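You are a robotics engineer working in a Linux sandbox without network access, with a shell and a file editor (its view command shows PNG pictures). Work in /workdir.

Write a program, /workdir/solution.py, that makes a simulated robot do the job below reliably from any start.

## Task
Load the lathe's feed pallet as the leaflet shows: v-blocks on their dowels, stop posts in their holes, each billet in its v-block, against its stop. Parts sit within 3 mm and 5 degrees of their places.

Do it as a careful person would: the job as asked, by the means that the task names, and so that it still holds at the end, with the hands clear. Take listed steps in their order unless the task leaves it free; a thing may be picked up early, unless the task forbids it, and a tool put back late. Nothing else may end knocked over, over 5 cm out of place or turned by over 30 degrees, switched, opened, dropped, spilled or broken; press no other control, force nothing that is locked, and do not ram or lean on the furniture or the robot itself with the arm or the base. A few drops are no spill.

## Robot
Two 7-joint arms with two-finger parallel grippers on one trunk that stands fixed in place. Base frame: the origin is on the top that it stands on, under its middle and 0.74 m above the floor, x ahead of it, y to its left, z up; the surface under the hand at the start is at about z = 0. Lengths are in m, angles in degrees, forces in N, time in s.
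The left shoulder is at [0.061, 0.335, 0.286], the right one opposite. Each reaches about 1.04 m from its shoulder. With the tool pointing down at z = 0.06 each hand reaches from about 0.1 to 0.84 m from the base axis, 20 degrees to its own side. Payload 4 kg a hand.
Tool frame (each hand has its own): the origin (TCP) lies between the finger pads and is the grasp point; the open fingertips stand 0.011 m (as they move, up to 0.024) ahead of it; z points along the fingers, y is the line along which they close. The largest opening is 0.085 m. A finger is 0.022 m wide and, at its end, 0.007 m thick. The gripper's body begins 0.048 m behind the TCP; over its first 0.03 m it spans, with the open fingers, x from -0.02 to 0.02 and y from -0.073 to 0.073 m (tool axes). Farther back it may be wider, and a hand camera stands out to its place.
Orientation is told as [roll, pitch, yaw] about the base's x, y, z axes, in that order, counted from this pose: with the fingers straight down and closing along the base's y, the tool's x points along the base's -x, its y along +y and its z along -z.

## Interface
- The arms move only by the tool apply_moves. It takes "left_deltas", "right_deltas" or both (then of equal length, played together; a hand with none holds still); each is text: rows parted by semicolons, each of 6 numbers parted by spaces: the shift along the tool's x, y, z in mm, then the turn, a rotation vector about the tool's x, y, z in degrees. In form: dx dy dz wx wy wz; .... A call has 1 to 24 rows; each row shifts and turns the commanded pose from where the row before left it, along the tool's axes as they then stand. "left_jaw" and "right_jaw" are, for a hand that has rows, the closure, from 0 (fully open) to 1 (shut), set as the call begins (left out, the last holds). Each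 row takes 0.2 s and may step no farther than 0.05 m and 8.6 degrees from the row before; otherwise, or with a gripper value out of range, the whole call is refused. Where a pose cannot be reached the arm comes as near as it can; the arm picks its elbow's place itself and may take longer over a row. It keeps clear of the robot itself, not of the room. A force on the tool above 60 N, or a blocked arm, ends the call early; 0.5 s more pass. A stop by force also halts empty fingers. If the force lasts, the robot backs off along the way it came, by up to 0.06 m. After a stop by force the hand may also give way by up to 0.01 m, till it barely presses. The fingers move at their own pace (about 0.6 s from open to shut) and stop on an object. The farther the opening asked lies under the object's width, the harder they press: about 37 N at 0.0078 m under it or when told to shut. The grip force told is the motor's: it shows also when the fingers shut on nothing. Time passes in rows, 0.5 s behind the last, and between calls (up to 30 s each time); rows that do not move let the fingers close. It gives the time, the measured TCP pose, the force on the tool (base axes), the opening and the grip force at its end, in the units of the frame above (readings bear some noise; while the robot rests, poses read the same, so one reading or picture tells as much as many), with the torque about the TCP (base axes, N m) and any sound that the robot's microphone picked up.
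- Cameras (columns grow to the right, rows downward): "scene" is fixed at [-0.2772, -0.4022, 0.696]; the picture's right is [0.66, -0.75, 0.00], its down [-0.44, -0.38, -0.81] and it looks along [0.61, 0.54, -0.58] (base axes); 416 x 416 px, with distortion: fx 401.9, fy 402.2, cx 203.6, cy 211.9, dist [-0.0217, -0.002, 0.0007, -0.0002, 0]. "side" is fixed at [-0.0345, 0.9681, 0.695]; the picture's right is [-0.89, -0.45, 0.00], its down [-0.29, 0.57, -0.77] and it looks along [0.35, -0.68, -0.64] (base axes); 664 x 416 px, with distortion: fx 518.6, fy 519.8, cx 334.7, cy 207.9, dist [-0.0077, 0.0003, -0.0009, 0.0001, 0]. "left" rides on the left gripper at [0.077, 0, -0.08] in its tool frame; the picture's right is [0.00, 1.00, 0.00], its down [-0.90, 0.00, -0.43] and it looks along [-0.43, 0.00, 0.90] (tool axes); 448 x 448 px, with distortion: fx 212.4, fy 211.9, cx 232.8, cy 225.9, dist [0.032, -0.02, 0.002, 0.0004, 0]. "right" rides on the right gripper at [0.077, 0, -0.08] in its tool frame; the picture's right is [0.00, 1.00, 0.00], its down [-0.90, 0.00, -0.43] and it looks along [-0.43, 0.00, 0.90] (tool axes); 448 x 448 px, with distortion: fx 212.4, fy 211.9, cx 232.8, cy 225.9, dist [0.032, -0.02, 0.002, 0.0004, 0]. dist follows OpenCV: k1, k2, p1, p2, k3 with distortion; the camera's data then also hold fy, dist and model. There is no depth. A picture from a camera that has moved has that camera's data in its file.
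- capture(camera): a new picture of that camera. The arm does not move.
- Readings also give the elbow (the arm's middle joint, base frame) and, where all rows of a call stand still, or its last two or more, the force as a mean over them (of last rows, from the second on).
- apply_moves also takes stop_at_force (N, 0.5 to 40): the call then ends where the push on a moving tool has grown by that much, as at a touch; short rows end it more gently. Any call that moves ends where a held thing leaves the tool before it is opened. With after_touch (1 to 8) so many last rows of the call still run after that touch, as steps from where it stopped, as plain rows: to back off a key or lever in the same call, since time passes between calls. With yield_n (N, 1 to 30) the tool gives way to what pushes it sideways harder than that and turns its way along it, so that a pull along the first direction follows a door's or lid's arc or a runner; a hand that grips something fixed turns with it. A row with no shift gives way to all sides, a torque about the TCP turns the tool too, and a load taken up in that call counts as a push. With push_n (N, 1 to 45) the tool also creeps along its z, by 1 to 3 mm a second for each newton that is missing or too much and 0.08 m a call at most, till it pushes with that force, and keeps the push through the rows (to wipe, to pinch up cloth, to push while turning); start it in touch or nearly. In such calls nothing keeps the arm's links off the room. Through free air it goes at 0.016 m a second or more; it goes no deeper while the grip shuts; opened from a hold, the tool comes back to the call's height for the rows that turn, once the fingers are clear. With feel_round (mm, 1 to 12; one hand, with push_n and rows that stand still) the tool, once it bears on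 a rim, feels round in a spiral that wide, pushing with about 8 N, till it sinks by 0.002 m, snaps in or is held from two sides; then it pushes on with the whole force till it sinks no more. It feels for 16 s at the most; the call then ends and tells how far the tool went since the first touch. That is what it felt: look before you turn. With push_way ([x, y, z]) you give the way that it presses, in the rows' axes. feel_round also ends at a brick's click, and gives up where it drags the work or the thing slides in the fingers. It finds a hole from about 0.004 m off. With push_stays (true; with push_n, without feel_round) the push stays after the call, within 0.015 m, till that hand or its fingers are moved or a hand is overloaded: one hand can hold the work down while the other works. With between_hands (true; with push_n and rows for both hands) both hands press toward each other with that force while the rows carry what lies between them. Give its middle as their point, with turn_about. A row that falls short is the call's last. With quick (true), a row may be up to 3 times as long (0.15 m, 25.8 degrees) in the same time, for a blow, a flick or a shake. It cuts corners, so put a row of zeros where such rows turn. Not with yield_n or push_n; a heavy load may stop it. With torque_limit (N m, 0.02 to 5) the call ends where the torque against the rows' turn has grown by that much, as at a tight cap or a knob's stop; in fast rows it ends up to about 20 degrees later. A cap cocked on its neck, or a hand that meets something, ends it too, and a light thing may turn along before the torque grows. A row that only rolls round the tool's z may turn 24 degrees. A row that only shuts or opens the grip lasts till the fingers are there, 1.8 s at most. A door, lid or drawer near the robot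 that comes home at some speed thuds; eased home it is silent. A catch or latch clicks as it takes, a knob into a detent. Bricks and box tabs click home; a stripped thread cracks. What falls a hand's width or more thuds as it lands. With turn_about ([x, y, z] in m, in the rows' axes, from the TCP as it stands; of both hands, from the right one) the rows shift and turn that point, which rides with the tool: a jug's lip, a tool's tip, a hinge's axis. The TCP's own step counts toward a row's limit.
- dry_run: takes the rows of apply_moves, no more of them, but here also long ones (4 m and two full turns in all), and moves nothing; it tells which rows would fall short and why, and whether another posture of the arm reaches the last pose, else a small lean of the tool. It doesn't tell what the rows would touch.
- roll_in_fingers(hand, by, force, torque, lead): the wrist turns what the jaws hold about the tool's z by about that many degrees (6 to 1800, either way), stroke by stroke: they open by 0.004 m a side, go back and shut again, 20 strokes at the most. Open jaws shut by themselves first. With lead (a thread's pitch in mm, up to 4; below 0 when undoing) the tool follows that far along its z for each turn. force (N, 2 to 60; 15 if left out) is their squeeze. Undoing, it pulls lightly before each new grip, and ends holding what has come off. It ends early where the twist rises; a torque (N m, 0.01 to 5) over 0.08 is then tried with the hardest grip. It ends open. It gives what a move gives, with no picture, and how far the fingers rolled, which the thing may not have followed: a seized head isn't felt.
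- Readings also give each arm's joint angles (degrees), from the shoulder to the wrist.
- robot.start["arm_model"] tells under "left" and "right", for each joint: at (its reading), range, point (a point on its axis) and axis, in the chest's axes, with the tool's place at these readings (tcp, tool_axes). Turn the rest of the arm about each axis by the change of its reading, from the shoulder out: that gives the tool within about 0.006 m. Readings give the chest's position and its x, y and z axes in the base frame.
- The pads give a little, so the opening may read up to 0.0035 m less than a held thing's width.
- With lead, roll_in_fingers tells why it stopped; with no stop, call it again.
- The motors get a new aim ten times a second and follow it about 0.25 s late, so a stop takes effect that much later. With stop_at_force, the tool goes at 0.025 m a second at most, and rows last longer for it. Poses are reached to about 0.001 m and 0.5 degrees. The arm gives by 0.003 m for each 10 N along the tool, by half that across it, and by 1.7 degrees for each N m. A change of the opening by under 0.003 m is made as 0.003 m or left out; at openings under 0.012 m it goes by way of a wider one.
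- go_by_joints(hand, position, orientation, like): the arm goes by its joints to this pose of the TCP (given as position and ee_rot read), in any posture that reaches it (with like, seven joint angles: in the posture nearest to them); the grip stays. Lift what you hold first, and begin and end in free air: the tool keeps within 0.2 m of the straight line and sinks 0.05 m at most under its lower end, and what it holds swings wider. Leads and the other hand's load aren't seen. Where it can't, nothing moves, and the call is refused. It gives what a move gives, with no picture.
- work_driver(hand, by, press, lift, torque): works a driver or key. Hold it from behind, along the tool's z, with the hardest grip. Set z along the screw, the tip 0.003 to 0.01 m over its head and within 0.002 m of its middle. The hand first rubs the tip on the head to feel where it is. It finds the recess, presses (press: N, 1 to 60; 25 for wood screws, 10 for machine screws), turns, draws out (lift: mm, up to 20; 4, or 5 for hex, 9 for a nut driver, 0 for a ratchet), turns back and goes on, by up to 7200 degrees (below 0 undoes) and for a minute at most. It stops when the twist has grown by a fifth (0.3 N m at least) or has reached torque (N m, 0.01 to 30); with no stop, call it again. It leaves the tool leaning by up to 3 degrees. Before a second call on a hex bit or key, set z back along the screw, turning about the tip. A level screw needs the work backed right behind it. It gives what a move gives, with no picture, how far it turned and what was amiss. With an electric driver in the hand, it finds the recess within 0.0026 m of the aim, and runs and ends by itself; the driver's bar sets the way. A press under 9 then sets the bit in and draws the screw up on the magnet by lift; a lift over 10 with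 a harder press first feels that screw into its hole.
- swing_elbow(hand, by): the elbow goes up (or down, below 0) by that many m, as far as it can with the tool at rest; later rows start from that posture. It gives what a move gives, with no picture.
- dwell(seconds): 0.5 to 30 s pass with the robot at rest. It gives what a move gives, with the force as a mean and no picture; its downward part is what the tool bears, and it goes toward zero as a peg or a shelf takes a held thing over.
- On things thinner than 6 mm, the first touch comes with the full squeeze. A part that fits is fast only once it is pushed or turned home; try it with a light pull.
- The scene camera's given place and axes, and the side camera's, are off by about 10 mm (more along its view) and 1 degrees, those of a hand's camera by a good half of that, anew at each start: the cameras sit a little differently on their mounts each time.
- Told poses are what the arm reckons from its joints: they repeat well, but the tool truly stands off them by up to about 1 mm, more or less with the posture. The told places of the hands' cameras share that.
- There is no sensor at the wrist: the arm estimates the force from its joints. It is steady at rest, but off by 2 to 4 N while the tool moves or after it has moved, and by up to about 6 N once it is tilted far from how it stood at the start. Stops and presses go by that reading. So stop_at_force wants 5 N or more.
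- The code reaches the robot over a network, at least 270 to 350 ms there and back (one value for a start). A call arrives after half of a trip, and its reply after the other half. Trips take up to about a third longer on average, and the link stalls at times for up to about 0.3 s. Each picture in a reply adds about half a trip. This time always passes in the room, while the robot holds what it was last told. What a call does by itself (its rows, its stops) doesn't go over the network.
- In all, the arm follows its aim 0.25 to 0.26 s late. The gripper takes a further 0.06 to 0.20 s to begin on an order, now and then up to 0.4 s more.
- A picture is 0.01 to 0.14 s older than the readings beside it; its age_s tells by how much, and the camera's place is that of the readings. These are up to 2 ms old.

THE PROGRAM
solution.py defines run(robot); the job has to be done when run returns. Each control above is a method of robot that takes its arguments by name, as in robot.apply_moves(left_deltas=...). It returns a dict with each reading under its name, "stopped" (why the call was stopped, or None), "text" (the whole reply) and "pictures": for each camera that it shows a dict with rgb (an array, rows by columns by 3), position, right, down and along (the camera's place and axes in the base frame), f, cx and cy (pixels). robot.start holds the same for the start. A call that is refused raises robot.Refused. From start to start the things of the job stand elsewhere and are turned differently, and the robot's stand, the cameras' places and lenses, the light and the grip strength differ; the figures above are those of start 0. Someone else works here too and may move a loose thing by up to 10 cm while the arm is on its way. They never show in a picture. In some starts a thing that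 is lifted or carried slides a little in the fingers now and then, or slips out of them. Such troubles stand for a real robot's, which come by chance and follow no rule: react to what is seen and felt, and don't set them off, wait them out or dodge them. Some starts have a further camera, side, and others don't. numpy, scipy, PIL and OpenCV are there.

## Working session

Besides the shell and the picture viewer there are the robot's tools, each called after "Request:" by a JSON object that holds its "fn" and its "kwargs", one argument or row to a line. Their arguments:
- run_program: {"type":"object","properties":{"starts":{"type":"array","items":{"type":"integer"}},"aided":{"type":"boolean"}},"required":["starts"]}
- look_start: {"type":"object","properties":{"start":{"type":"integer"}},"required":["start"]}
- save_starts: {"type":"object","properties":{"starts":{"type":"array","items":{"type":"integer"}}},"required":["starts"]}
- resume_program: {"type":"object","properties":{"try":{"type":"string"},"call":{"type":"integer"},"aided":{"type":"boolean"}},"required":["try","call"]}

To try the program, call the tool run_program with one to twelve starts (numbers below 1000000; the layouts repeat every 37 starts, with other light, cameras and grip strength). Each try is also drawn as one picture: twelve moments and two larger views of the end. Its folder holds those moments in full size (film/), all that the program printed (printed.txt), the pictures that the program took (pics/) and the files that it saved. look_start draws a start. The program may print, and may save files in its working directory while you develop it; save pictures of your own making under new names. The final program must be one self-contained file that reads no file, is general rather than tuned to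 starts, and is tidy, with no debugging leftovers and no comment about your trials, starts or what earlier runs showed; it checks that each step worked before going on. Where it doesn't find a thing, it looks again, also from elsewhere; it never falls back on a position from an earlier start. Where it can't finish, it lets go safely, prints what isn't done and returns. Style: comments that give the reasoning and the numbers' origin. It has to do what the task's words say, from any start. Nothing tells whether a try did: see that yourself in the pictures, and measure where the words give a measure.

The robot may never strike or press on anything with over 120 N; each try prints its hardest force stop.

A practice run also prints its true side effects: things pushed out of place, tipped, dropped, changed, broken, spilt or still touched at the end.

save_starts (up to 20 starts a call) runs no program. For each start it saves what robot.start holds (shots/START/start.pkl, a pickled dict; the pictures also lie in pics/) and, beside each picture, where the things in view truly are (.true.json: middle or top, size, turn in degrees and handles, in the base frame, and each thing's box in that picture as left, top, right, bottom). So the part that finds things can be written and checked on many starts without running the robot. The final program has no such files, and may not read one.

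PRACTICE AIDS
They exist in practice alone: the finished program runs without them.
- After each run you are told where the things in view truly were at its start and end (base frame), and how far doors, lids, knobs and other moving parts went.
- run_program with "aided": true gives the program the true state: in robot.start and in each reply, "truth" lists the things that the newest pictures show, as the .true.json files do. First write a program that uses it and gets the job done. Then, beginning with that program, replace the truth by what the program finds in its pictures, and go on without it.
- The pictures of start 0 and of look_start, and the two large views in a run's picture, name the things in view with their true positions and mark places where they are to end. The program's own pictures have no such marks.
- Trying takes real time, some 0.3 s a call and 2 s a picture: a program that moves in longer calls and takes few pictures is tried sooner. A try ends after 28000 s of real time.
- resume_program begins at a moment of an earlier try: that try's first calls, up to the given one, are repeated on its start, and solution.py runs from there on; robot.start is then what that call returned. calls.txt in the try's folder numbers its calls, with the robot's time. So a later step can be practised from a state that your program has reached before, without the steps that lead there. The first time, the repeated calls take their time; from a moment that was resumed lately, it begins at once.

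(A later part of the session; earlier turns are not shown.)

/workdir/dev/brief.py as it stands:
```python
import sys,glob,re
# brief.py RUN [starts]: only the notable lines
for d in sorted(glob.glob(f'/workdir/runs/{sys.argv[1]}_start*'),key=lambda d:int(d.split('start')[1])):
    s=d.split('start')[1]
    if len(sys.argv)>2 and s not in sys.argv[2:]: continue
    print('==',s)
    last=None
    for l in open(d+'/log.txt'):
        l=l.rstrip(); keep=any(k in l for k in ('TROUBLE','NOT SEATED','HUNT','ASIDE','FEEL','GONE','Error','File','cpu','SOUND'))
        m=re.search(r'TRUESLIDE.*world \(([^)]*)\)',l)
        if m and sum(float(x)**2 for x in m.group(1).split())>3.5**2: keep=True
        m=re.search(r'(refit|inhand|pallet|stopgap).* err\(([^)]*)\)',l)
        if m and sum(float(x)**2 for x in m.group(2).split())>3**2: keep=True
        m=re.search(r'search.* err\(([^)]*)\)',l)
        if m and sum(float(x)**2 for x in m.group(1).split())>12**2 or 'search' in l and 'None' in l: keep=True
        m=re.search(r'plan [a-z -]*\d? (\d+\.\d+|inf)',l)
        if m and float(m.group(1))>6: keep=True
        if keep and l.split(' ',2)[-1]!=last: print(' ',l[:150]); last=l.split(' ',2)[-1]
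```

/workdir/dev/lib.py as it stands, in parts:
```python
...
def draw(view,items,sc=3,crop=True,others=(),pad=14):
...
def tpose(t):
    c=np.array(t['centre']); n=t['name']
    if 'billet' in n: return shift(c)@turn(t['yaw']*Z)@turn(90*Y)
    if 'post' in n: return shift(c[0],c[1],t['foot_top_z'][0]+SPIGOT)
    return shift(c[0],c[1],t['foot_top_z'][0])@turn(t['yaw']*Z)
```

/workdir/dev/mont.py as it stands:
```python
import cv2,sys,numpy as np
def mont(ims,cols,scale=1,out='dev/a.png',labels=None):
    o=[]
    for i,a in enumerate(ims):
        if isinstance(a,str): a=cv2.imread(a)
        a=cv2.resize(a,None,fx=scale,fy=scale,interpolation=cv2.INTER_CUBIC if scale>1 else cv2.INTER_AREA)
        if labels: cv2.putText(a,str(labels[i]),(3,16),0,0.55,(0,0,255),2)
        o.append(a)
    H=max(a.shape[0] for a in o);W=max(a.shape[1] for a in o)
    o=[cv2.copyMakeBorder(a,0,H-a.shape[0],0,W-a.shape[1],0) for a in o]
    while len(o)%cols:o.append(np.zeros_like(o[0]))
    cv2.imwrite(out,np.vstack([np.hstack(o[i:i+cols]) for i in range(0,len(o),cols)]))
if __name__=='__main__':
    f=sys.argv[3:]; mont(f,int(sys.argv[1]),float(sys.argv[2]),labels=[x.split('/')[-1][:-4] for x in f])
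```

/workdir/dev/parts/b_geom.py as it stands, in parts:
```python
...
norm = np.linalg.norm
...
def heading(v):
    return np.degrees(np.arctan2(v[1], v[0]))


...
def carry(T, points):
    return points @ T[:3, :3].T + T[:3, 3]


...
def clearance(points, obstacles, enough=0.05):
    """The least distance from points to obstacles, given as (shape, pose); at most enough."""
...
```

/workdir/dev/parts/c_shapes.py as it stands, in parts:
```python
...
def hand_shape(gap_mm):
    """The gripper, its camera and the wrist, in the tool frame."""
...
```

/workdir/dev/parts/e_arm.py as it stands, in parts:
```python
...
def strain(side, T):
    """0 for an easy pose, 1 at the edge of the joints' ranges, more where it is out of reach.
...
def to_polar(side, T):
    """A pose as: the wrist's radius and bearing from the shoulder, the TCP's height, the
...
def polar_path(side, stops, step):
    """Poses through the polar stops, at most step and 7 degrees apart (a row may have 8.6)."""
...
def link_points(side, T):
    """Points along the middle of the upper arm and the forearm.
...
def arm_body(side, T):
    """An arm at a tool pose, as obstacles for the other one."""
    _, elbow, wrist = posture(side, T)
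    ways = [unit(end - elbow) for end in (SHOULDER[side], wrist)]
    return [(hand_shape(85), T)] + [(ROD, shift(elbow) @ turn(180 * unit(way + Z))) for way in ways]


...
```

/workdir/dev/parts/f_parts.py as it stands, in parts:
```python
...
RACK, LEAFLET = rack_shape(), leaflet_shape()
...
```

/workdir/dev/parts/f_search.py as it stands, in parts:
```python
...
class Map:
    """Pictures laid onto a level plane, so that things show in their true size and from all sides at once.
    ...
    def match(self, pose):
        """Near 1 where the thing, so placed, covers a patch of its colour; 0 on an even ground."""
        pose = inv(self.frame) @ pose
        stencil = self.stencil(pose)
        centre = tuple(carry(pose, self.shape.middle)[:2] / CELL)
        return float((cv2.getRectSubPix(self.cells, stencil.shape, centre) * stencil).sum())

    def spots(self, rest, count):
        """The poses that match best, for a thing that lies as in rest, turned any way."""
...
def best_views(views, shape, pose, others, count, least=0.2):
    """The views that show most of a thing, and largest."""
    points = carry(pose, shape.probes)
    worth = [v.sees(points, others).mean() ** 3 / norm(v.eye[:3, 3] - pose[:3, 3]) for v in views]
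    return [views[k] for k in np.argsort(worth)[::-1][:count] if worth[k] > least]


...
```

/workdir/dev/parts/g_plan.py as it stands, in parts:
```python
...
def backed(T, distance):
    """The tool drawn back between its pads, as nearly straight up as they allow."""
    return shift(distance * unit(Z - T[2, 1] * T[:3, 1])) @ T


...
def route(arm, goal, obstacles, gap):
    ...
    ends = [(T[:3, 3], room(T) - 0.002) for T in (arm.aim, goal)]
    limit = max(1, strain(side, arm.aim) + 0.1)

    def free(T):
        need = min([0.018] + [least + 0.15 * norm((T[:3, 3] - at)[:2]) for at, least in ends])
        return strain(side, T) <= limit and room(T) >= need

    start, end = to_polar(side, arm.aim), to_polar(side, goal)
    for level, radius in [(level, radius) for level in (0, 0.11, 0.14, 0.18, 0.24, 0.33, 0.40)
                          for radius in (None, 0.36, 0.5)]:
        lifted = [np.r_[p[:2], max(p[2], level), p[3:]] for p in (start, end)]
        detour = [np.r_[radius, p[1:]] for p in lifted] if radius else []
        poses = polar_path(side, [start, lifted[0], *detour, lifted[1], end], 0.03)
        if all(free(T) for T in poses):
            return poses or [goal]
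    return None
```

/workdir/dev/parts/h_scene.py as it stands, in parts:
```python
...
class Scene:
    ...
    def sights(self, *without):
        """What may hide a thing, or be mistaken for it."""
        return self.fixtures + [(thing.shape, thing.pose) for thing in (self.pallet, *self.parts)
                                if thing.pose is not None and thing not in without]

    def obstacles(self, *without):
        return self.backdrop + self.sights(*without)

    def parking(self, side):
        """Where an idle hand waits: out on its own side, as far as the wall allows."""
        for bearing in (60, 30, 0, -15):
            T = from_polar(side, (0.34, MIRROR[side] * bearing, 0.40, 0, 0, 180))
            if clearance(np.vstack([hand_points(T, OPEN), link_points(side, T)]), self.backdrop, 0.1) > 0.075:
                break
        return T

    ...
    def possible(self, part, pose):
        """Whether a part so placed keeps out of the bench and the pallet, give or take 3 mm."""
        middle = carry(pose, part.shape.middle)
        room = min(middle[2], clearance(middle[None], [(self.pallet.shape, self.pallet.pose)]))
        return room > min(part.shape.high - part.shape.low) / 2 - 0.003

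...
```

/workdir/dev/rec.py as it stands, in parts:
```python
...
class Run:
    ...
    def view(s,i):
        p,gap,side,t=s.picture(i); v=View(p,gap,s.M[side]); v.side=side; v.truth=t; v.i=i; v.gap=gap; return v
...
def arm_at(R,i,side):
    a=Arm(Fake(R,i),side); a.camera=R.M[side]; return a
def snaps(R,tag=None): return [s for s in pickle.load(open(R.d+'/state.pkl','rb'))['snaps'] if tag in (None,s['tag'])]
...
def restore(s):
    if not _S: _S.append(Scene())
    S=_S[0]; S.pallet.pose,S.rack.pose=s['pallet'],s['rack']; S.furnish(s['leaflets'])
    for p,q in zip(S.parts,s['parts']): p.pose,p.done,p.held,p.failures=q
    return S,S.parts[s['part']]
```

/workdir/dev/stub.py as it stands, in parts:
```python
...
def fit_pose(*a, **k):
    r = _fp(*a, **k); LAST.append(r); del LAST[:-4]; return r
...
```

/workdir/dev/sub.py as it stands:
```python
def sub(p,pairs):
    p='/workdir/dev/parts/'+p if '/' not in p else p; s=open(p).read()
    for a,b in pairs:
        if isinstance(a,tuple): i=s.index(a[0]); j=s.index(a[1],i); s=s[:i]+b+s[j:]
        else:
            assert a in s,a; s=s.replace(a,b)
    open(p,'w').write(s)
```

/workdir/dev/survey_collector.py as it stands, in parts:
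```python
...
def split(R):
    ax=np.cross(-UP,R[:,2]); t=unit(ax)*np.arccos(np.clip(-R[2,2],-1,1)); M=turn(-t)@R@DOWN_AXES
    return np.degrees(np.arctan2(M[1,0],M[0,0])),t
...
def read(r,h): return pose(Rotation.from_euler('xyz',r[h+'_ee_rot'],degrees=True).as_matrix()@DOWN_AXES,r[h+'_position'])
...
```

```bash
cd /workdir && cat dev/gaps.py && python3 dev/gaps.py 019 | tail -40; python3 dev/brief.py 019; ls runs/019_start1
```

```text
exec(open('/workdir/dev/rec.py').read())
# true gap between each billet and its post at the end, from the aided truth
G=[]
for d in sorted(glob.glob(f'/workdir/runs/{sys.argv[1]}_start*')):
    C=pickle.load(open(d+'/calls.pkl','rb')); L=open(d+'/log.txt').read().split('\n'); out=[]
    for m,ln in (('alumin',.12),('copper',.08),('nylon',.12),('steel',.08),('brass',.12)):
        for c in C[::-1]:
            T=c[2].get('truth') or []; b=[t for t in T if m in t['name']]; ps=[t for t in T if 'post' in t['name']]
            if not b or not ps: continue
            b=b[0]; a=turn(b['yaw']*Z)[:3,0]; D=[np.array(p['centre'])-b['centre'] for p in ps]; k=np.argmin([abs(np.cross(a,x)[2]) for x in D])
            if abs(np.cross(a,D[k])[2])>.01: continue
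            g=(norm(D[k][:2])-ln/2-.008)*1e3; seen=[l.split('seen ')[1].split()[0] for l in L if 'stopgap '+m in l]
            if abs(g)<10: G.append(g); out.append('%s %.1f t%d [%s]'%(m[:3],g,ps[k]['tilt'],' '.join(seen[1:])))
            break
    print(d[-7:],' | '.join(out))
print(np.mean(G),np.std(G))
_start0 alu 0.1 t0 [-0.5 -1.2 -0.4] | cop 0.1 t0 [0.4 0.5 -0.3 -0.3] | nyl 0.1 t0 [-0.2 -0.5 -0.6] | ste 0.1 t0 [0.1 -0.3 -0.6] | bra 0.1 t0 [-0.7 -0.9 -1.1]
_start1 alu 0.5 t0 [0.1 -0.6 -0.4] | cop 0.3 t0 [-0.0 -0.7 -0.5] | nyl -0.6 t0 [-0.4 -0.4 -0.2] | ste 0.4 t1 [-0.7 -1.4 -0.9] | bra -0.5 t0 [0.2 0.1 -0.8]
start14 alu 0.0 t0 [-0.4 -0.9 -0.6] | cop -1.0 t2 [-1.2 -1.7 -1.7] | nyl 0.0 t0 [0.1 -0.1 0.2] | ste -0.0 t0 [0.1 -0.4 -0.6] | bra 0.0 t0 [-1.3 -0.4 -0.9]
start19 alu 0.2 t0 [-0.3 0.0 -1.1] | cop 0.5 t0 [0.4 1.3 0.6] | nyl -0.1 t1 [0.6 -1.2 -1.4 -1.2] | ste -0.5 t0 [0.1 0.2 -1.0] | bra 1.1 t0 [-0.0 0.6 -0.2]
start21 alu 0.1 t1 [-0.5 -0.3 -0.6] | cop -0.1 t0 [0.8 -0.9 -1.0 -0.5] | nyl -0.7 t0 [-0.4 -0.5 -0.5] | ste -0.1 t1 [-0.7 -0.8 -1.6] | bra 0.1 t0 [0.4 -0.3 -0.7]
start25 alu 0.0 t0 [-0.2 -0.3 -0.4] | cop 1.0 t0 [0.3 -0.1 0.1] | nyl 0.0 t0 [-0.1 -0.6 -0.9] | ste -0.0 t0 [-0.2 -0.4 -0.7] | bra 0.0 t0 [0.3 -0.4 -0.8]
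start26 alu 1.0 t0 [-0.1 -0.0 -0.2] | cop -0.0 t0 [-0.2 -0.5 -0.2] | nyl 0.0 t0 [-0.3 -0.3 -0.7] | ste -0.0 t0 [0.4 0.0 -0.7] | bra 0.0 t0 [0.3 0.0 -0.6]
start27 alu 0.1 t0 [-0.0 -0.6 -0.1] | cop 0.0 t1 [-0.5 -1.0 -0.7] | nyl 0.0 t0 [0.4 0.5 -0.5 -0.3] | ste 0.0 t2 [0.6 -0.9 -1.0 -0.9] | bra 2.0 t0 [0.4 0.2 0.4]
start28 alu 0.7 t0 [-0.3 -0.2 0.5] | cop 1.4 t0 [0.2 0.6 -0.1] | nyl -0.6 t0 [0.5 -0.6 -0.3 -0.6] | ste 1.4 t0 [0.3 0.2 -0.2] | bra -0.2 t0 [1.0 -0.6 -0.1 -1.1]
start31 alu 0.1 t0 [-0.1 -0.2 0.0] | cop 0.1 t0 [-0.6 -0.8 -0.4] | nyl 0.1 t0 [-0.4 -0.4 -0.4] | ste 0.1 t0 [-0.2 -0.2 -0.7] | bra 0.2 t0 [0.1 -0.2 -0.7]
start32 alu 0.0 t0 [0.2 0.4 -0.5] | cop 0.0 t0 [0.1 -0.2 -0.4] | nyl 1.0 t0 [0.4 0.0 -0.2] | ste -0.0 t0 [0.0 -0.2 -0.7] | bra -1.0 t1 [-0.4 -0.7 -1.1]
_start4 alu 0.4 t0 [-0.1 -0.1 -0.5] | cop 0.1 t0 [0.6 0.0 -0.3 -0.9] | nyl -0.5 t0 [0.5 -0.3 0.3 -0.8] | ste 0.1 t0 [-0.2 -0.1 -0.2] | bra 0.4 t0 [-0.1 0.4 -0.9]
0.1300430095970526 0.5346469973730236
== 0
  30 50s search pallet 0.46 (228.4 216.7 14.3) up(0.0 0.0 1.0) err(2.4 5.7 -0.7) tilt 0
  195 397s TROUBLE lifting the stop post 3, the hand was stopped in row 7 (right hand): the held thing left the tool; the commanded pose is now the meas
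  196 398s HUNT stop post 3
  396 781s cpu 82
== 1
  30 66s search pallet 0.42 (261.1 36.7 13.2) up(-0.0 0.0 1.0) err(-8.9 -2.3 -1.8) tilt 0
  120 265s TROUBLE no clear way for the right hand
  157 336s TRUESLIDE yellow v-block world (1.0 -1.2 -3.6) tool (3.0 1.1 2.3) tilt 3 foot/top [0.074, 0.105]
  159 338s TRUESLIDE yellow v-block world (1.5 -1.7 -4.4) tool (3.7 1.5 2.8) tilt 0 foot/top [0.038, 0.066]
  253 498s TROUBLE lifting the stop post 5, the hand was stopped in row 7 (right hand): the held thing left the tool; the commanded pose is now the meas
  254 499s HUNT stop post 5
  425 838s cpu 85
== 4
  30 52s search pallet 0.51 (268.4 111.2 11.5) up(0.0 0.0 1.0) err(-8.6 -0.8 -3.5) tilt 0
  81 182s TROUBLE the left hand was stopped in row 10 (left hand): the held thing left the tool; the commanded pose is now the measured one
  82 184s HUNT green v-block
  130 290s plan yellow v-block 6.14 left [0.27, 60.7, 0.03, -15.24, 31.51, 205.82] (0.048, 0.064, None, None)
  150 333s plan yellow v-block 6.49 left [0.27, 60.7, 0.03, -15.24, 31.51, 205.82] (0.048, 0.064, None, None)
  163 365s inhand yellow v-block 0.74/0.75 moved(0.4 -0.0 0.6)0.4deg err(-2.4 -2.1 -0.4) tilt 0 gap 48.0
  363 751s GONE copper billet
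  430 894s cpu 102
== 14
  30 68s search pallet 0.33 (332.4 101.6 9.1) up(-0.0 -0.0 1.0) err(6.4 -3.4 -5.9) tilt 0
  49 125s search steel billet 0.24 (140.3 717.1 25.3) up(-1.0 0.0 -0.1) err(-367.7 795.1 9.3) tilt 76
  73 188s GONE green v-block
  85 210s TRUESLIDE green v-block world (0.7 -0.4 -4.3) tool (1.4 0.4 4.2) tilt 4 foot/top [0.072, 0.104]
  87 213s TRUESLIDE green v-block world (1.4 0.2 -4.4) tool (1.7 -0.2 4.3) tilt 1 foot/top [0.037, 0.064]
  349 699s search steel billet 0.22 None
  349 699s GONE steel billet
  349 699s TROUBLE the steel billet is not where it was
  350 701s HUNT steel billet
  357 719s search steel billet 0.22 None
  374 781s refit steel billet 0.64 moved(-3.8 1.3 0.1)0.4deg err(-4.9 -6.8 4.6) tilt 76
  409 857s cpu 92
== 19
  30 50s search pallet 0.52 (277.3 182.6 11.4) up(0.0 0.0 1.0) err(1.3 4.6 -3.6) tilt 0
  59 144s TROUBLE lifting the blue v-block, the hand was stopped in row 7 (left hand): the held thing left the tool; the commanded pose is now the measu
  60 146s HUNT blue v-block
  130 296s GONE yellow v-block
  410 841s cpu 102
== 21
  30 52s search pallet 0.45 (261.3 207.5 4.4) up(0.0 -0.0 1.0) err(-4.7 6.5 -10.6) tilt 0
  62 146s TRUESLIDE blue v-block world (-1.0 0.6 -3.4) tool (0.6 -0.8 3.4) tilt 1 foot/top [0.037, 0.071]
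  72 163s GONE green v-block
  282 570s plan nylon billet 12.66 left [0.47, -98.07, 0.03, 19.52, -15.62, 51.34] (0.04, 0.056, None, None)
  314 647s plan nylon billet 12.41 left [0.48, -98.17, 0.04, 19.7, -15.39, 51.99] (0.04, 0.056, None, None)
  394 824s cpu 95
== 25
  30 54s search pallet 0.33 (310.3 216.6 22.7) up(0.0 0.0 1.0) err(0.3 6.6 7.7) tilt 0
  50 111s search nylon billet 0.22 None
  252 485s HUNT nylon billet
  257 500s plan nylon billet 7.16 right [0.46, 73.39, 0.04, 7.22, 23.93, 163.21] (0.04, 0.056, None, None)
  283 560s plan nylon billet 7.61 right [0.46, 73.39, 0.04, 7.22, 23.93, 163.21] (0.04, 0.056, None, None)
  312 626s plan nylon billet 6.90 right [0.46, 73.66, 0.03, 7.32, 23.9, 162.98] (0.04, 0.056, None, None)
  390 779s cpu 89
== 26
  30 53s search pallet 0.46 (262.3 104.7 21.3) up(-0.0 -0.0 1.0) err(-0.7 4.7 6.3) tilt 0
  67 154s plan green v-block 6.37 left [0.28, 86.35, 0.03, -8.11, 34.05, 193.39] (0.048, 0.064, None, None)
  87 190s plan green v-block 6.24 left [0.28, 86.35, 0.03, -8.11, 34.05, 193.39] (0.048, 0.064, None, None)
  111 241s plan green v-block 6.63 left [0.28, 86.35, 0.03, -8.11, 34.05, 193.39] (0.048, 0.064, None, None)
  135 290s plan green v-block 6.11 left [0.28, 86.35, 0.03, -8.11, 34.05, 193.39] (0.048, 0.064, None, None)
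  391 755s cpu 78
== 27
  30 50s search pallet 0.39 (304.2 153.8 12.2) up(-0.0 -0.0 1.0) err(1.2 1.8 -2.8) tilt 0
  53 129s GONE blue v-block
  389 718s cpu 77
== 28
  30 53s search pallet 0.57 (262.7 104.6 15.7) up(-0.0 -0.0 1.0) err(-1.3 4.6 0.7) tilt 0
  58 140s TROUBLE lifting the blue v-block, the hand was stopped in row 7 (left hand): the held thing left the tool; the commanded pose is now the measu
  59 142s HUNT blue v-block
  118 278s TRUESLIDE red v-block world (-0.0 1.8 -3.3) tool (1.0 -1.7 3.2) tilt 0 foot/top [0.039, 0.07]
  240 504s TRUESLIDE stop post 4 world (0.6 0.5 -10.3) tool (0.5 0.5 10.3) tilt 1 foot/top [0.057, 0.122]
  242 506s TRUESLIDE stop post 4 world (0.3 1.0 -9.8) tool (0.9 0.1 9.8) tilt 1 foot/top [0.068, 0.134]
  244 509s TRUESLIDE stop post 4 world (1.2 1.1 -10.4) tool (1.3 0.9 10.4) tilt 1 foot/top [0.028, 0.093]
  411 837s cpu 101
== 31
  30 54s search pallet 0.40 (297.3 208.4 19.2) up(-0.0 -0.0 1.0) err(1.3 -1.6 4.2) tilt 0
  389 757s cpu 80
== 32
  30 66s search pallet 0.45 (310.6 104.7 21.3) up(-0.0 -0.0 1.0) err(-2.4 4.7 6.3) tilt 0
  390 762s cpu 73
calls.pkl
calls.txt
film
film.png
log.txt
pics
printed.txt
solution.py
state.pkl
```

```bash
cd /workdir && awk '$1>=95 && $1<=135' runs/019_start1/log.txt | cut -c1-170; cat dev/rec.py; grep -n "steel" runs/019_start14/log.txt | cut -c1-150
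```

```text
97 214s refit red v-block 0.78 moved(-0.7 1.1 -1.0)0.3deg err(-0.2 -0.4 -1.0) tilt 0
97 214s plan red v-block 0.48 left [0.37, 21.67, 0.03, 7.86, 1.47, 100.6] (0.048, 0.064, None, None)
99 218s guarded free off (-0.0 0.5 0.3) 0.4deg F (-0.4 0.5 -0.3)
100 220s shut gap 48.0 F (-0.2 -0.2 1.5) 42.6
103 227s inhand red v-block 0.72/0.72 moved(-0.2 0.0 -0.3)0.5deg err(0.1 -0.8 -0.7) tilt 0 gap 48.0
103 227s pallet 0.90 moved(0.3 -0.3 0.4)0.0deg err(-0.0 -0.4 -0.1) tilt 0
105 230s inhand red v-block 0.74/0.74 moved(-0.1 0.0 0.1)0.1deg err(-0.2 -0.6 -0.7) tilt 0 gap 48.0
105 230s pallet 0.83 moved(0.1 0.2 0.1)0.0deg err(0.1 -0.2 0.1) tilt 0
110 238s guarded touch off (-0.8 0.3 4.6) 0.4deg F (-0.2 -0.3 -0.4)
114 243s pallet 0.88 moved(0.0 0.1 -0.2)0.0deg err(0.1 -0.1 -0.1) tilt 0
114 243s refit red v-block 0.78 moved(-0.5 -0.2 0.1)0.7deg err(0.0 -0.1 -0.3) tilt 0
114 243s SEATED red v-block 0.7mm 0.7deg
114 243s plan yellow v-block 0.82 right [0.68, 76.28, 0.03, 8.0, -0.08, 89.46] (0.048, 0.064, None, None)
120 265s TROUBLE no clear way for the right hand
121 268s plan yellow v-block 3.32 right [0.68, 76.28, 0.03, 8.0, -0.08, 89.46] (0.048, 0.064, None, None)
121 268s plan white v-block 0.56 right [0.67, 53.05, 0.03, -5.71, -5.6, 134.41] (0.048, 0.064, None, None)
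125 275s refit white v-block 0.81 moved(-0.0 2.3 0.5)0.1deg err(0.3 1.4 1.2) tilt 0
125 275s plan white v-block 0.51 right [0.68, 53.18, 0.03, -5.74, -5.57, 134.17] (0.048, 0.064, None, None)
127 279s guarded free off (0.2 -0.3 -0.4) 0.3deg F (1.2 -0.2 1.3)
128 281s shut gap 48.0 F (0.0 1.6 -0.7) 42.5
132 292s inhand white v-block 0.67/0.67 moved(1.0 0.2 0.1)1.0deg err(-0.1 1.0 -0.7) tilt 1 gap 48.0
132 292s pallet 0.92 moved(-0.2 1.1 0.4)0.0deg err(-0.1 1.0 0.3) tilt 0
134 294s inhand white v-block 0.68/0.68 moved(0.1 -0.0 -0.1)0.3deg err(-0.3 0.7 -0.6) tilt 1 gap 48.0
134 294s pallet 0.92 moved(0.2 0.1 0.1)0.2deg err(0.1 1.1 0.4) tilt 0
exec(open('/workdir/dev/lib.py').read())
np.set_printoptions(suppress=True,precision=2,linewidth=160)
class Run:
    def __init__(s,run):
        s.d=glob.glob(f'/workdir/runs/{run}')[0]; s.C=pickle.load(open(s.d+'/calls.pkl','rb'))
        s.caps=[i+1 for i,c in enumerate(s.C) if c[0]=='capture']
        fs=sorted((f for f in glob.glob(s.d+'/pics/*.png') if '/000_' not in f),key=lambda f:int(f.split('/')[-1].split('_')[0]))
        s.file=dict(zip(s.caps,fs)); s.M={h:Camera() for h in('left','right')}
        st=pickle.load(open(s.d+'/state.pkl','rb')); s.M['right'].mount,s.M['left'].mount=st['mounts'][0],st['mounts'][-1]
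        s.log=open(s.d+'/log.txt').read().split('\n')
        for h in s.M: s.M[h].bench=bench_tones([v for v in map(s.view,s.caps[:8]) if v.side==h])
    def picture(s,i):
        n,k,r=s.C[i-1]; side=k['camera']; p=dict(r['pictures'][side]); p['rgb']=cv2.imread(s.file[i])[...,::-1]
        gap=next((c[2][side+'_finger_gap'] for c in s.C[i-2::-1] if side+'_finger_gap' in c[2]),.085)
        return p,gap,side,r.get('truth')
    def view(s,i):
        p,gap,side,t=s.picture(i); v=View(p,gap,s.M[side]); v.side=side; v.truth=t; v.i=i; v.gap=gap; return v
    def cap(s,i): return max(c for c in s.caps if c<=i)
    def show(s,idx,cols=4,sc=1): mont([s.file[s.cap(i)] for i in idx],cols,sc,labels=idx)
def near(v,name,pt=None):
    ts=[t for t in v.truth if name in t['name']]
    pt=carry(v.hand,np.array([0,0,.03])) if pt is None else pt
    return min(ts,key=lambda t:norm(np.array(t['centre'])-pt))
def cpose(t,shape):
    T=tpose(t); return shift(np.array(t['centre'])-carry(T,shape.middle))@T
def scene_of(R):
    """Scene as begin() would have it, from the recorded views."""
    f=R.d+'/scene.pkl'; S=Scene()
    if not glob.glob(f):
        n=int([l for l in R.log if ' mount ' in l][-1].split()[0])
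        V=[R.view(i) for i in R.caps if i<=n]
        assert S.find_fixtures(V[:8])
        S.pallet.pose=max((fit_pose(V[8:],S.pallet.shape,S.pallet.pose@turn(a*Z),(.005,.005,.001,0,0,1)) for a in (0,180)),key=lambda r:r[1])[0]
        S.refine_fixtures(V)
        for p in S.missing(): S.find(p,V,S.bench)
        pickle.dump((S.pallet.pose,S.rack.pose,[T for s,T in S.fixtures if s is LEAFLET],[p.pose for p in S.parts]),open(f,'wb'))
    S.pallet.pose,S.rack.pose,L,P=pickle.load(open(f,'rb')); S.furnish(L)
    for p,T in zip(S.parts,P): p.pose=T
    return S
class Fake:
    def __init__(s,R,i):
        s.start={}
        for c in R.C[:i]: s.start.update(c[2])
def arm_at(R,i,side):
    a=Arm(Fake(R,i),side); a.camera=R.M[side]; return a
def snaps(R,tag=None): return [s for s in pickle.load(open(R.d+'/state.pkl','rb'))['snaps'] if tag in (None,s['tag'])]
_S=[]
def restore(s):
    if not _S: _S.append(Scene())
    S=_S[0]; S.pallet.pose,S.rack.pose=s['pallet'],s['rack']; S.furnish(s['leaflets'])
    for p,q in zip(S.parts,s['parts']): p.pose,p.done,p.held,p.failures=q
    return S,S.parts[s['part']]
14:49 125s search steel billet 0.24 (140.3 717.1 25.3) up(-1.0 0.0 -0.1) err(-367.7 795.1 9.3) tilt 76
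226:346 689s plan steel billet 0.74 left [0.39, 84.88, 0.04, -8.0, 0.27, 88.06] (0.032, 0.048, None, None)
227:349 699s search steel billet 0.22 None 
228:349 699s GONE steel billet
229:349 699s TROUBLE the steel billet is not where it was
230:350 701s HUNT steel billet
231:357 719s search steel billet 0.22 None 
232:360 728s search steel billet 0.22 None 
233:362 735s search steel billet 0.22 None 
234:367 754s search steel billet 0.22 None 
235:370 763s search steel billet 0.22 None 
236:374 781s search steel billet 0.44 (506.9 -86.1 20.5) up(-1.0 -0.0 -0.0) err(-1.1 -8.1 4.5) tilt 76
237:374 781s refit steel billet 0.64 moved(-3.8 1.3 0.1)0.4deg err(-4.9 -6.8 4.6) tilt 76
238:374 781s plan steel billet 1.07 left [0.61, -43.11, 0.04, 0.0, 0.0, 200.6] (0.032, 0.048, None, None)
239:378 791s refit steel billet 0.64 moved(4.3 7.3 -4.6)2.4deg err(-0.6 0.4 -0.0) tilt 76
240:378 791s plan steel billet 0.93 left [0.61, -42.33, 0.03, -0.0, -0.0, 202.05] (0.032, 0.048, None, None)
243:384 806s inhand steel billet 0.82/0.82 moved(0.3 -0.1 0.8)1.5deg err(-0.8 0.6 -1.0) tilt 77 gap 31.5
245:386 809s inhand steel billet 0.84/0.84 moved(-0.1 0.1 0.1)0.1deg err(-1.2 0.2 -1.0) tilt 77 gap 31.5
249:393 819s stopgap steel billet guess 5.2 seen 5.0 sup 0.82 err(-0.8 -0.2 -0.4) tilt 77
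251:395 821s stopgap steel billet guess 0.2 seen 0.1 sup 0.77 err(-1.0 0.7 -0.1) tilt 77
253:399 828s refit steel billet 0.69 moved(-0.2 0.3 -1.2)0.3deg err(-1.1 1.0 -1.2) tilt 78
254:399 828s stopgap steel billet guess 0.0 seen -0.4 sup 0.67 err(-0.6 1.0 -0.3) tilt 78
255:399 828s SEATED steel billet 1.1mm 0.3deg
281:407 848s refit steel billet 0.84 moved(0.5 0.2 0.5)0.7deg err(-0.5 1.3 -0.2) tilt 78
282:407 848s stopgap steel billet guess 0.0 seen -0.6 sup 0.83 err(-0.3 1.3 0.1) tilt 78
283:407 848s SEATED steel billet 0.7mm 0.6deg
```

```bash
cd /workdir && cat > dev/x.py <<'E'
exec(open('/workdir/dev/rec.py').read())
R=Run('019_start1')
for i in range(114,122):
    n,k,r=R.C[i-1]; print(i,n,{a:(b if len(str(b))<30 else len(b.split(';'))) for a,b in k.items()},r.get('right_position'),r.get('right_ee_rot'),r.get('left_position'))
s=[s for s in snaps(R,'plan') if s['call']==114][0]
S,part=restore(s)
arm=arm_at(R,120,'right'); L=arm_at(R,120,'left')
print(to_polar('right',arm.pose), to_polar('left',L.pose))
print([ (k,p.name) for k,p in enumerate(S.parts) if p.pose is None])
s2=[s for s in snaps(R,'plan') if s['call']==121][0]
S,part=restore(s2); print(part.failures)
print(S.parking('left'))
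E
python3 dev/x.py; cat dev/lib.py | head -50
```

```text
114 apply_moves {'left_deltas': 2} [0.231, -0.6247, 0.4006] [-0.3, 0.3, 120.4] [0.2687, 0.0391, 0.1067]
115 apply_moves {'left_jaw': 0.0, 'left_deltas': 24} [0.231, -0.6247, 0.4006] [-0.3, 0.3, 120.4] [0.2739, 0.5964, 0.3769]
116 apply_moves {'left_jaw': 0.0, 'left_deltas': 3} [0.231, -0.6247, 0.4006] [-0.3, 0.3, 120.4] [0.2304, 0.6251, 0.3988]
117 apply_moves {'right_jaw': 0.0, 'right_deltas': 24} [0.5223, -0.2775, 0.2672] [-3.0, -2.3, 141.9] [0.2308, 0.6249, 0.3987]
118 apply_moves {'right_jaw': 0.0, 'right_deltas': 24} [0.2391, 0.2323, 0.1327] [-0.7, -7.3, 163.2] [0.2307, 0.6249, 0.3987]
119 apply_moves {'right_jaw': 0.0, 'right_deltas': 4} [0.1604, 0.2683, 0.1167] [0.0, -8.0, 165.8] [0.2308, 0.6249, 0.3987]
120 capture {'camera': 'right'} None None None
121 apply_moves {'right_deltas': 3} [0.1604, 0.268, 0.1319] [-0.1, -8.0, 165.8] [0.2308, 0.6249, 0.3987]
[ 0.6  76.4   0.12  8.   -0.08 89.4 ] [  0.34  60.01   0.4   -0.1    0.2  179.99]
[]
[('right', array([[ 0.96, -0.25, -0.13,  0.18],
       [-0.24, -0.97,  0.03,  0.34],
       [-0.14, -0.  , -0.99,  0.03],
       [ 0.  ,  0.  ,  0.  ,  1.  ]]))]
[[ 0.5   0.87  0.    0.23]
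 [ 0.87 -0.5   0.    0.62]
 [ 0.    0.   -1.    0.4 ]
 [ 0.    0.    0.    1.  ]]
import glob,pickle,sys,json,time
sys.path.insert(0,'/workdir/dev')
from mont import mont
for _f in sorted(glob.glob('/workdir/dev/parts/*.py')): exec(compile(open(_f).read(),_f,'exec'))
def draw(view,items,sc=3,crop=True,others=(),pad=14):
    im=cv2.resize(view.rgb[...,::-1].clip(0,255).astype(np.uint8),None,fx=sc,fy=sc,interpolation=cv2.INTER_CUBIC); alls=[]
    for shape,T in items:
        eye=carry(inv(T),view.eye[:3,3]); e=shape.outline(eye)[:,:3] if len(shape.edges) else shape.skin
        e=e[~shape.hides(eye,e,-0.0005)]; p=carry(T,e)
        if len(shape.edges): p=p[view.sees(p,others)]
        uv=view.project(p); alls.append(uv)
        for u,v in (uv+.5)*sc-.5:
            if abs(u)<9999 and abs(v)<9999: cv2.circle(im,(int(round(u)),int(round(v))),1,(255,0,255),-1)
    if crop:
        uv=np.vstack(alls)
        if len(uv):
            a=np.clip(uv.min(0)-pad,0,440).astype(int)*sc; b=np.clip(uv.max(0)+pad,8,448).astype(int)*sc; im=im[a[1]:b[1],a[0]:b[0]]
    return im
def truth(s):
    T={}
    for f in glob.glob(f'/workdir/shots/{s}/pics/*.true.json'):
        for t in json.load(open(f))['things']: T[(t['name'],tuple(t['centre']))]=t
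    return list(T.values())
def tpose(t):
    c=np.array(t['centre']); n=t['name']
    if 'billet' in n: return shift(c)@turn(t['yaw']*Z)@turn(90*Y)
    if 'post' in n: return shift(c[0],c[1],t['foot_top_z'][0]+SPIGOT)
    return shift(c[0],c[1],t['foot_top_z'][0])@turn(t['yaw']*Z)
```

```bash
cd /workdir && grep -n "TROUBLE" runs/019_start1/log.txt | cut -c1-100; cat >> dev/x.py <<'E'
T=part.failures[0][1]; goal=backed(T,.04)
obst=S.obstacles()+arm_body('left',L.pose)
side='right'; cloud=hand_shape(85).skin
def room(T):
    points = carry(T, cloud)
    return np.array((points[:, 2].min(), clearance(points, obst, 0.02), clearance(link_points(side, T), obst, 0.08) - 0.06, strain(side,T)*1e-3))*1e3
st,en=to_polar(side,arm.aim),to_polar(side,goal)
print(st,en)
for U in [arm.aim]+polar_path(side,[st,en],0.01): print(U[:3,3],room(U))
for sh,P in obst: print(sh is LEAFLET, P[:3,3], clearance(carry(arm.aim,cloud),[(sh,P)],.05), clearance(carry(goal,cloud),[(sh,P)],.05))
E
python3 dev/x.py | tail -50
```

```text
55:120 265s TROUBLE no clear way for the right hand
71:146 315s TROUBLE no clear way for the right hand
151:253 498s TROUBLE lifting the stop post 5, the hand was stopped in row 7 (right hand): the held t
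119 apply_moves {'right_jaw': 0.0, 'right_deltas': 4} [0.1604, 0.2683, 0.1167] [0.0, -8.0, 165.8] [0.2308, 0.6249, 0.3987]
120 capture {'camera': 'right'} None None None
121 apply_moves {'right_deltas': 3} [0.1604, 0.268, 0.1319] [-0.1, -8.0, 165.8] [0.2308, 0.6249, 0.3987]
[ 0.6  76.4   0.12  8.   -0.08 89.4 ] [  0.34  60.01   0.4   -0.1    0.2  179.99]
[]
[('right', array([[ 0.96, -0.25, -0.13,  0.18],
       [-0.24, -0.97,  0.03,  0.34],
       [-0.14, -0.  , -0.99,  0.03],
       [ 0.  ,  0.  ,  0.  ,  1.  ]]))]
[[ 0.5   0.87  0.    0.23]
 [ 0.87 -0.5   0.    0.62]
 [ 0.    0.   -1.    0.4 ]
 [ 0.    0.    0.    1.  ]]
[ 0.6  76.4   0.12  8.   -0.08 89.4 ] [ 0.68 76.28  0.07  8.   -0.08 89.46]
[0.16 0.27 0.12] [104.83  15.2   20.     0.  ]
[0.16 0.28 0.11] [99.36 14.16 20.    0.  ]
[0.16 0.28 0.11] [93.88 14.18 20.    0.  ]
[0.17 0.29 0.1 ] [88.41 14.21 20.    0.  ]
[0.17 0.3  0.09] [82.93 14.69 20.    0.  ]
[0.17 0.31 0.09] [77.46 14.26 20.    0.  ]
[0.17 0.31 0.08] [71.99 14.42 20.    0.  ]
[0.17 0.32 0.08] [66.51 14.78 20.    0.  ]
[0.18 0.33 0.07] [61.04 15.27 20.    0.  ]
[0.18 0.34 0.07] [55.56 15.77 20.    0.02]
False [0.46 0.05 0.  ] 0.05 0.05
False [0.46 0.05 0.  ] 0.05 0.05
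False [ 0.06 -0.33  0.  ] 0.05 0.05
False [0.06 0.33 0.  ] 0.015202897222333492 0.015771889085989088
False [0. 0. 0.] 0.05 0.05
False [0.46 0.05 0.  ] 0.05 0.05
True [0.57 0.08 0.  ] 0.05 0.05
False [ 0.27  0.04 -0.  ] 0.05 0.041817437262718
False [0.29 0.19 0.02] 0.05 0.05
False [0.28 0.11 0.02] 0.05 0.05
False [0.27 0.04 0.02] 0.05 0.05
False [0.18 0.34 0.  ] 0.05 0.026719406130734712
False [0.51 0.21 0.  ] 0.05 0.05
False [ 0.46 -0.04  0.02] 0.05 0.05
False [0.46 0.01 0.02] 0.05 0.05
False [0.46 0.05 0.02] 0.05 0.05
False [0.46 0.09 0.02] 0.05 0.05
False [0.46 0.14 0.02] 0.05 0.05
False [ 0.37 -0.26  0.03] 0.05 0.05
False [ 0.17 -0.31  0.02] 0.05 0.05
False [ 0.32 -0.26  0.02] 0.05 0.05
False [ 0.44 -0.26  0.02] 0.05 0.05
False [ 0.46 -0.13  0.02] 0.05 0.05
False [0.23 0.62 0.4 ] 0.05 0.05
False [0.07 0.35 0.71] 0.04985057204400052 0.05
False [0.07 0.35 0.71] 0.05 0.05
```

```bash
cd /workdir && python3 - <<'E'
exec(open('/workdir/dev/sub.py').read())
sub('/workdir/dev/parts/g_plan.py',[("""    def free(T):
        need = min([0.018] + [least + 0.15 * norm((T[:3, 3] - at)[:2]) for at, least in ends])
""","""    def free(T, margin):
        need = min([margin] + [least + 0.15 * norm((T[:3, 3] - at)[:2]) for at, least in ends])
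"""),("""    for level, radius in [(level, radius) for level in (0, 0.11, 0.14, 0.18, 0.24, 0.33, 0.40)
                          for radius in (None, 0.36, 0.5)]:
""","""    levels = (0, 0.11, 0.14, 0.18, 0.24, 0.33, 0.40)
    for margin, level, radius in itertools.product((0.018, 0.010), levels, (None, 0.36, 0.5)):
"""),("if all(free(T) for T in poses)","if all(free(T, margin) for T in poses)")])
E
cat > dev/x.py <<'E'
exec(open('/workdir/dev/rec.py').read())
R=Run('019_start14')
n=int([l for l in R.log if ' mount ' in l][-1].split()[0])
V=[R.view(i) for i in R.caps if i<=n]
s=snaps(R,'plan')[0]; S,part=restore(s)
st=[p for p in S.parts if p.name=='steel billet'][0]
t=[t for v in V for t in v.truth if 'steel' in t['name']][0]; T=tpose(t)
B=best_views(V,st.shape,T,S.sights(st),4)
ims=[draw(v,[(st.shape,T)],4,pad=40) for v in B]
B2=best_views(V,st.shape,st.pose,S.sights(st),4)
ims+=[draw(v,[(st.shape,st.pose)],4,pad=40) for v in B2]
for k,im in enumerate(ims): cv2.imwrite(f'/tmp/i{k}.png',im)
mont([f'/tmp/i{k}.png' for k in range(len(ims))],4,1)
ground=Map(st,V,S.bench,0.021,S.sights(st))
print(ground.match(T), fit_pose(B[:3],st.shape,T,st.doubt,S.sights(st))[1], ground.match(st.pose), fit_pose(B2[:3],st.shape,st.pose,st.doubt,S.sights(st))[1])
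print([ (carry(p,st.shape.middle),ground.match(p)) for p in ground.spots(st.rests[0][0],5)])
cv2.imwrite('/workdir/dev/b.png',cv2.resize(ground.cells*255,None,fx=3,fy=3))
E
python3 dev/x.py
```

```text
0.5892869602418795 0.6333148142666185 0.4770633588202648 0.5111478124308864
[(array([ 0.51, -0.08,  0.02]), 0.5971027854772357), (array([0.14, 0.71, 0.02]), 0.4984384211579791), (array([0.26, 0.71, 0.02]), 0.5069620474433236), (array([0.69, 0.46, 0.02]), 0.36353323202736887)][ WARN:0@2.181] global loadsave.cpp:1063 imwrite_ Unsupported depth image for selected encoder is fallbacked to CV_8U.
```

```bash
cd /workdir && cat >> dev/x.py <<'E'
st.pose=None
oth=S.sights(st)
for spot in ground.spots(st.rests[0][0],3):
    near=best_views(V,st.shape,spot,oth,3)
    pose,sup=fit_pose(near,st.shape,spot,st.doubt,oth)
    print(carry(spot,st.shape.middle)*1e3,heading(spot[:3,2]),'->',carry(pose,st.shape.middle)*1e3,heading(pose[:3,2]),sup,ground.match(pose),S.possible(st,pose),[v.i for v in near])
print(t['centre'],t['yaw'])
E
python3 dev/x.py 2>/dev/null; cat dev/parts/d_view.py | sed -n 95,230p
```

```text
0.5892869602418795 0.6333148142666185 0.4770633588202648 0.5111478124308864
[(array([ 0.51, -0.08,  0.02]), 0.5971027854772357), (array([0.14, 0.71, 0.02]), 0.4984384211579791), (array([0.26, 0.71, 0.02]), 0.5069620474433236), (array([0.69, 0.46, 0.02]), 0.36353323202736887)]
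[508.81 -80.68  21.  ] 169.82838026150233 -> [508.36 -80.45  11.92] 159.55692795533133 0.6270323957908314 0.5927770174532085 False [29, 33, 26]
[139.18 712.43  21.  ] 169.82838026150233 -> [140.34 717.06  25.34] 172.9382156702965 0.5109803842904121 0.4770633588202648 True [13, 10]
[255.17 708.09  21.  ] -0.1716197384976685 -> [257.92 715.52  27.27] 0.6721676491064267 0.46517704831452655 0.5014735023609732 True [13, 10, 7]
[0.508, -0.078, 0.016] -20.0
        return np.empty((0, int(2 * reach / STEP) + 1)), np.empty((0, len(steps)))
    points = edges[:, :3]
    uv = view.pixels(carry(placed, points))
    along = unit(view.pixels(carry(placed, points + 1e-4 * edges[:, 3:6])) - uv)
    across = along[:, ::-1] * [1, -1]
    sign = np.sign(((view.pixels(carry(placed, points + 1e-4 * edges[:, 6:])) - uv) * across).sum(1))
    offsets = np.arange(-reach - 3.5, reach + 3.5 + STEP / 2, STEP)
    line = uv[:, None] + offsets[:, None] * across[:, None]
    colours = sum(sample(view.rgb, line + k * along[:, None]) for k in (-1, 0, 1)) / 3
    # The rise over 2 pixels, less a share of the rise over 7, so that soft shadows and highlights drop out.
    rise = colours[:, 9:-5] - colours[:, 5:-9] - 0.22 * (colours[:, 14:] - colours[:, :-14])
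    # Contrast is judged against the local brightness, so that dim and bright pictures read alike.
    contrast = norm(rise, axis=2) / (norm(colours, axis=2).mean(1, keepdims=True) + 60)
    contrast[sign[:, None] * rise.sum(2) < 0] = 0
    moves = np.array([((view.pixels(carry(T, points)) - uv) * across).sum(1) for T in steps]).T
    return contrast, moves


def strength(contrast):
    """0 for picture grain, near 1 for any real edge, so that no single edge outvotes the rest."""
    return contrast ** 2 / (contrast ** 2 + 0.035 ** 2)


def peaks(contrast):
    """Strength of the edges in each profile: 0 except where the contrast is greatest."""
    return np.where(contrast >= maximum_filter(contrast, (1, 3)), strength(contrast), 0)


def best_guesses(contrast, moves, x, spread):
    """The three best different steps from x: many random ones, each pulled onto its nearest edges."""
    votes, rows = peaks(contrast).astype(np.float32), np.arange(len(contrast))
    offsets = STEP * (np.arange(votes.shape[1], dtype=np.float32) - votes.shape[1] // 2)
    tries = spread * np.random.default_rng(0).normal(size=(1500, len(x)))
    tries[0] = 0
    products = (moves[:, :, None] * moves[:, None]).reshape(len(moves), -1)
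    for width, keep in ((max(2, offsets[-1] / 8), 150), (1.5, 60), (1.0, 30)):
        pulls = votes[:, None] * np.exp(-0.5 * ((offsets[:, None] - offsets) / width) ** 2)
        worth, nearest = pulls.max(2), offsets[pulls.argmax(2)]
        worth[:, [0, -1]] = 0
        for _ in range(3):
            index = np.clip(np.rint((tries @ moves.T - offsets[0]) / STEP), 0, len(offsets) - 1).astype(int)
            order = np.argsort(0.002 * ((x + tries) ** 2).sum(1) - worth[rows, index].mean(1))[:keep]
            weight, aim = worth[rows, index[order]] ** 2 / width ** 2, nearest[rows, index[order]]
            normal = (weight @ products).reshape(-1, len(x), len(x)) + np.eye(len(x))
            tries = np.linalg.solve(normal, ((weight * aim) @ moves - x)[..., None])[..., 0]
        shifts = tries @ moves.T
        twin = np.triu(cdist(shifts, shifts) < 0.7 * np.sqrt(len(moves)), 1).any(0)
        tries = tries[~twin]
    return tries[:3]


def fit_edges(views, shape, place, count, others=(), search=True):
    """Fit parameters so that the shape's edges fall on edges of the pictures.

    place(parameters, view) is the shape's pose in that camera's frame.  The
    parameters are scaled so that 1 is their expected size.  Returns them and their
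    support: the share of the visible edge points that found an edge, about 0.3 by chance.
    """
    def measure(x, reach):
        parts = [edge_profiles(v, shape, place(x, v), [place(x + 0.01 * e, v) for e in np.eye(count)],
                               others, reach) for v in views]
        return np.vstack([p[0] for p in parts]), np.vstack([p[1] for p in parts]) / 0.01

    def guesses(x, spread):
        moves = measure(x, 1)[1]
        if len(moves) < FEW:
            return []
        contrast, moves = measure(x, int(np.clip(2.5 * spread * np.median(norm(moves, axis=1)), 4, 30)))
        return list(x + best_guesses(contrast, moves, x, spread))

    def polish(x):
        for width in (1.2, 0.7, 0.5):
            contrast, moves = measure(x, 3)
            if len(moves) < FEW:
                return x, 0.0
            before, here, after = contrast[:, :-2], contrast[:, 1:-1], contrast[:, 2:]
            offset = STEP * (np.arange(here.shape[1]) + 1
                             + (after - before) / np.maximum(2 * (2 * here - before - after), 1e-6)) - 3
            weight = peaks(contrast)[:, 1:-1]
            pick = (np.arange(len(here)), (weight / (1 + (offset / (2 * width)) ** 2)).argmax(1))
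            offset, weight = np.clip(offset[pick], -4, 4), weight[pick]
            step = np.zeros(count)
            for _ in range(4):
                w = weight / (1 + ((offset - moves @ step) / width) ** 2) ** 2
                step = np.linalg.solve(moves.T @ (w[:, None] * moves) + np.eye(count), moves.T @ (w * offset) - x)
            x = x + step
        return x, np.mean(weight * np.exp(-((offset - moves @ step) / 1.3) ** 2))

    # The profiles hold only near where they were taken, so the search is repeated from its best result.
    fits = [polish(np.zeros(count))]
    for spread in (1.2, 0.5) if search else ():
        start = fits[0][0] if spread < 1 else np.zeros(count)
        fits += [polish(x) for x in guesses(start, spread)[:3 if spread > 1 else 1]]
        fits.sort(key=lambda fit: 0.002 * fit[0] @ fit[0] - fit[1])
    return fits[0]


def fit_pose(views, shape, start, doubt, others=(), search=True, axes=None):
    """Refine a pose.  doubt is its uncertainty along and about axes (the base's if left out)."""
    free = np.flatnonzero(doubt)
    scale = np.diag(doubt)[free]
    frame = np.eye(4) if axes is None else axes.copy()
    frame[:3, 3] = carry(start, shape.middle)
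    rest = inv(frame) @ start

    def moved(x):
        return frame @ untwist(x @ scale) @ rest

    back = {view: inv(view.eye) for view in views}
    x, support = fit_edges(views, shape, lambda x, v: back[v] @ moved(x), len(free), others, search)
    return moved(x), support


def fit_mount(views, shape, pose):
    """Where a camera sits on its hand, from its pictures of one level thing: (mount, pose, support).

    The told place is off by some 5 mm and 0.5 degrees, and by up to 20 mm along the view.
    """
    scale = np.array([0.005, 0.005, 0.006, 0.6, 0.6, 0.6, 0.004, 0.004, 0.0005, 1])
    best = (CAMERA, pose, 0)
    for along in (0, 0.012, -0.012, 0.022, -0.022):
        def moved(x, start=CAMERA @ shift(along * Z)):
            return start @ untwist((x * scale)[:6]), pose @ untwist(np.r_[(x * scale)[6:9], 0, 0, x[9]])

        x, support = fit_edges(views, shape, lambda x, v: inv(v.hand @ moved(x)[0]) @ moved(x)[1], len(scale))
        if support > best[2]:
            best = (*moved(x), support)
        if support > 0.72:
            break
    return best
```

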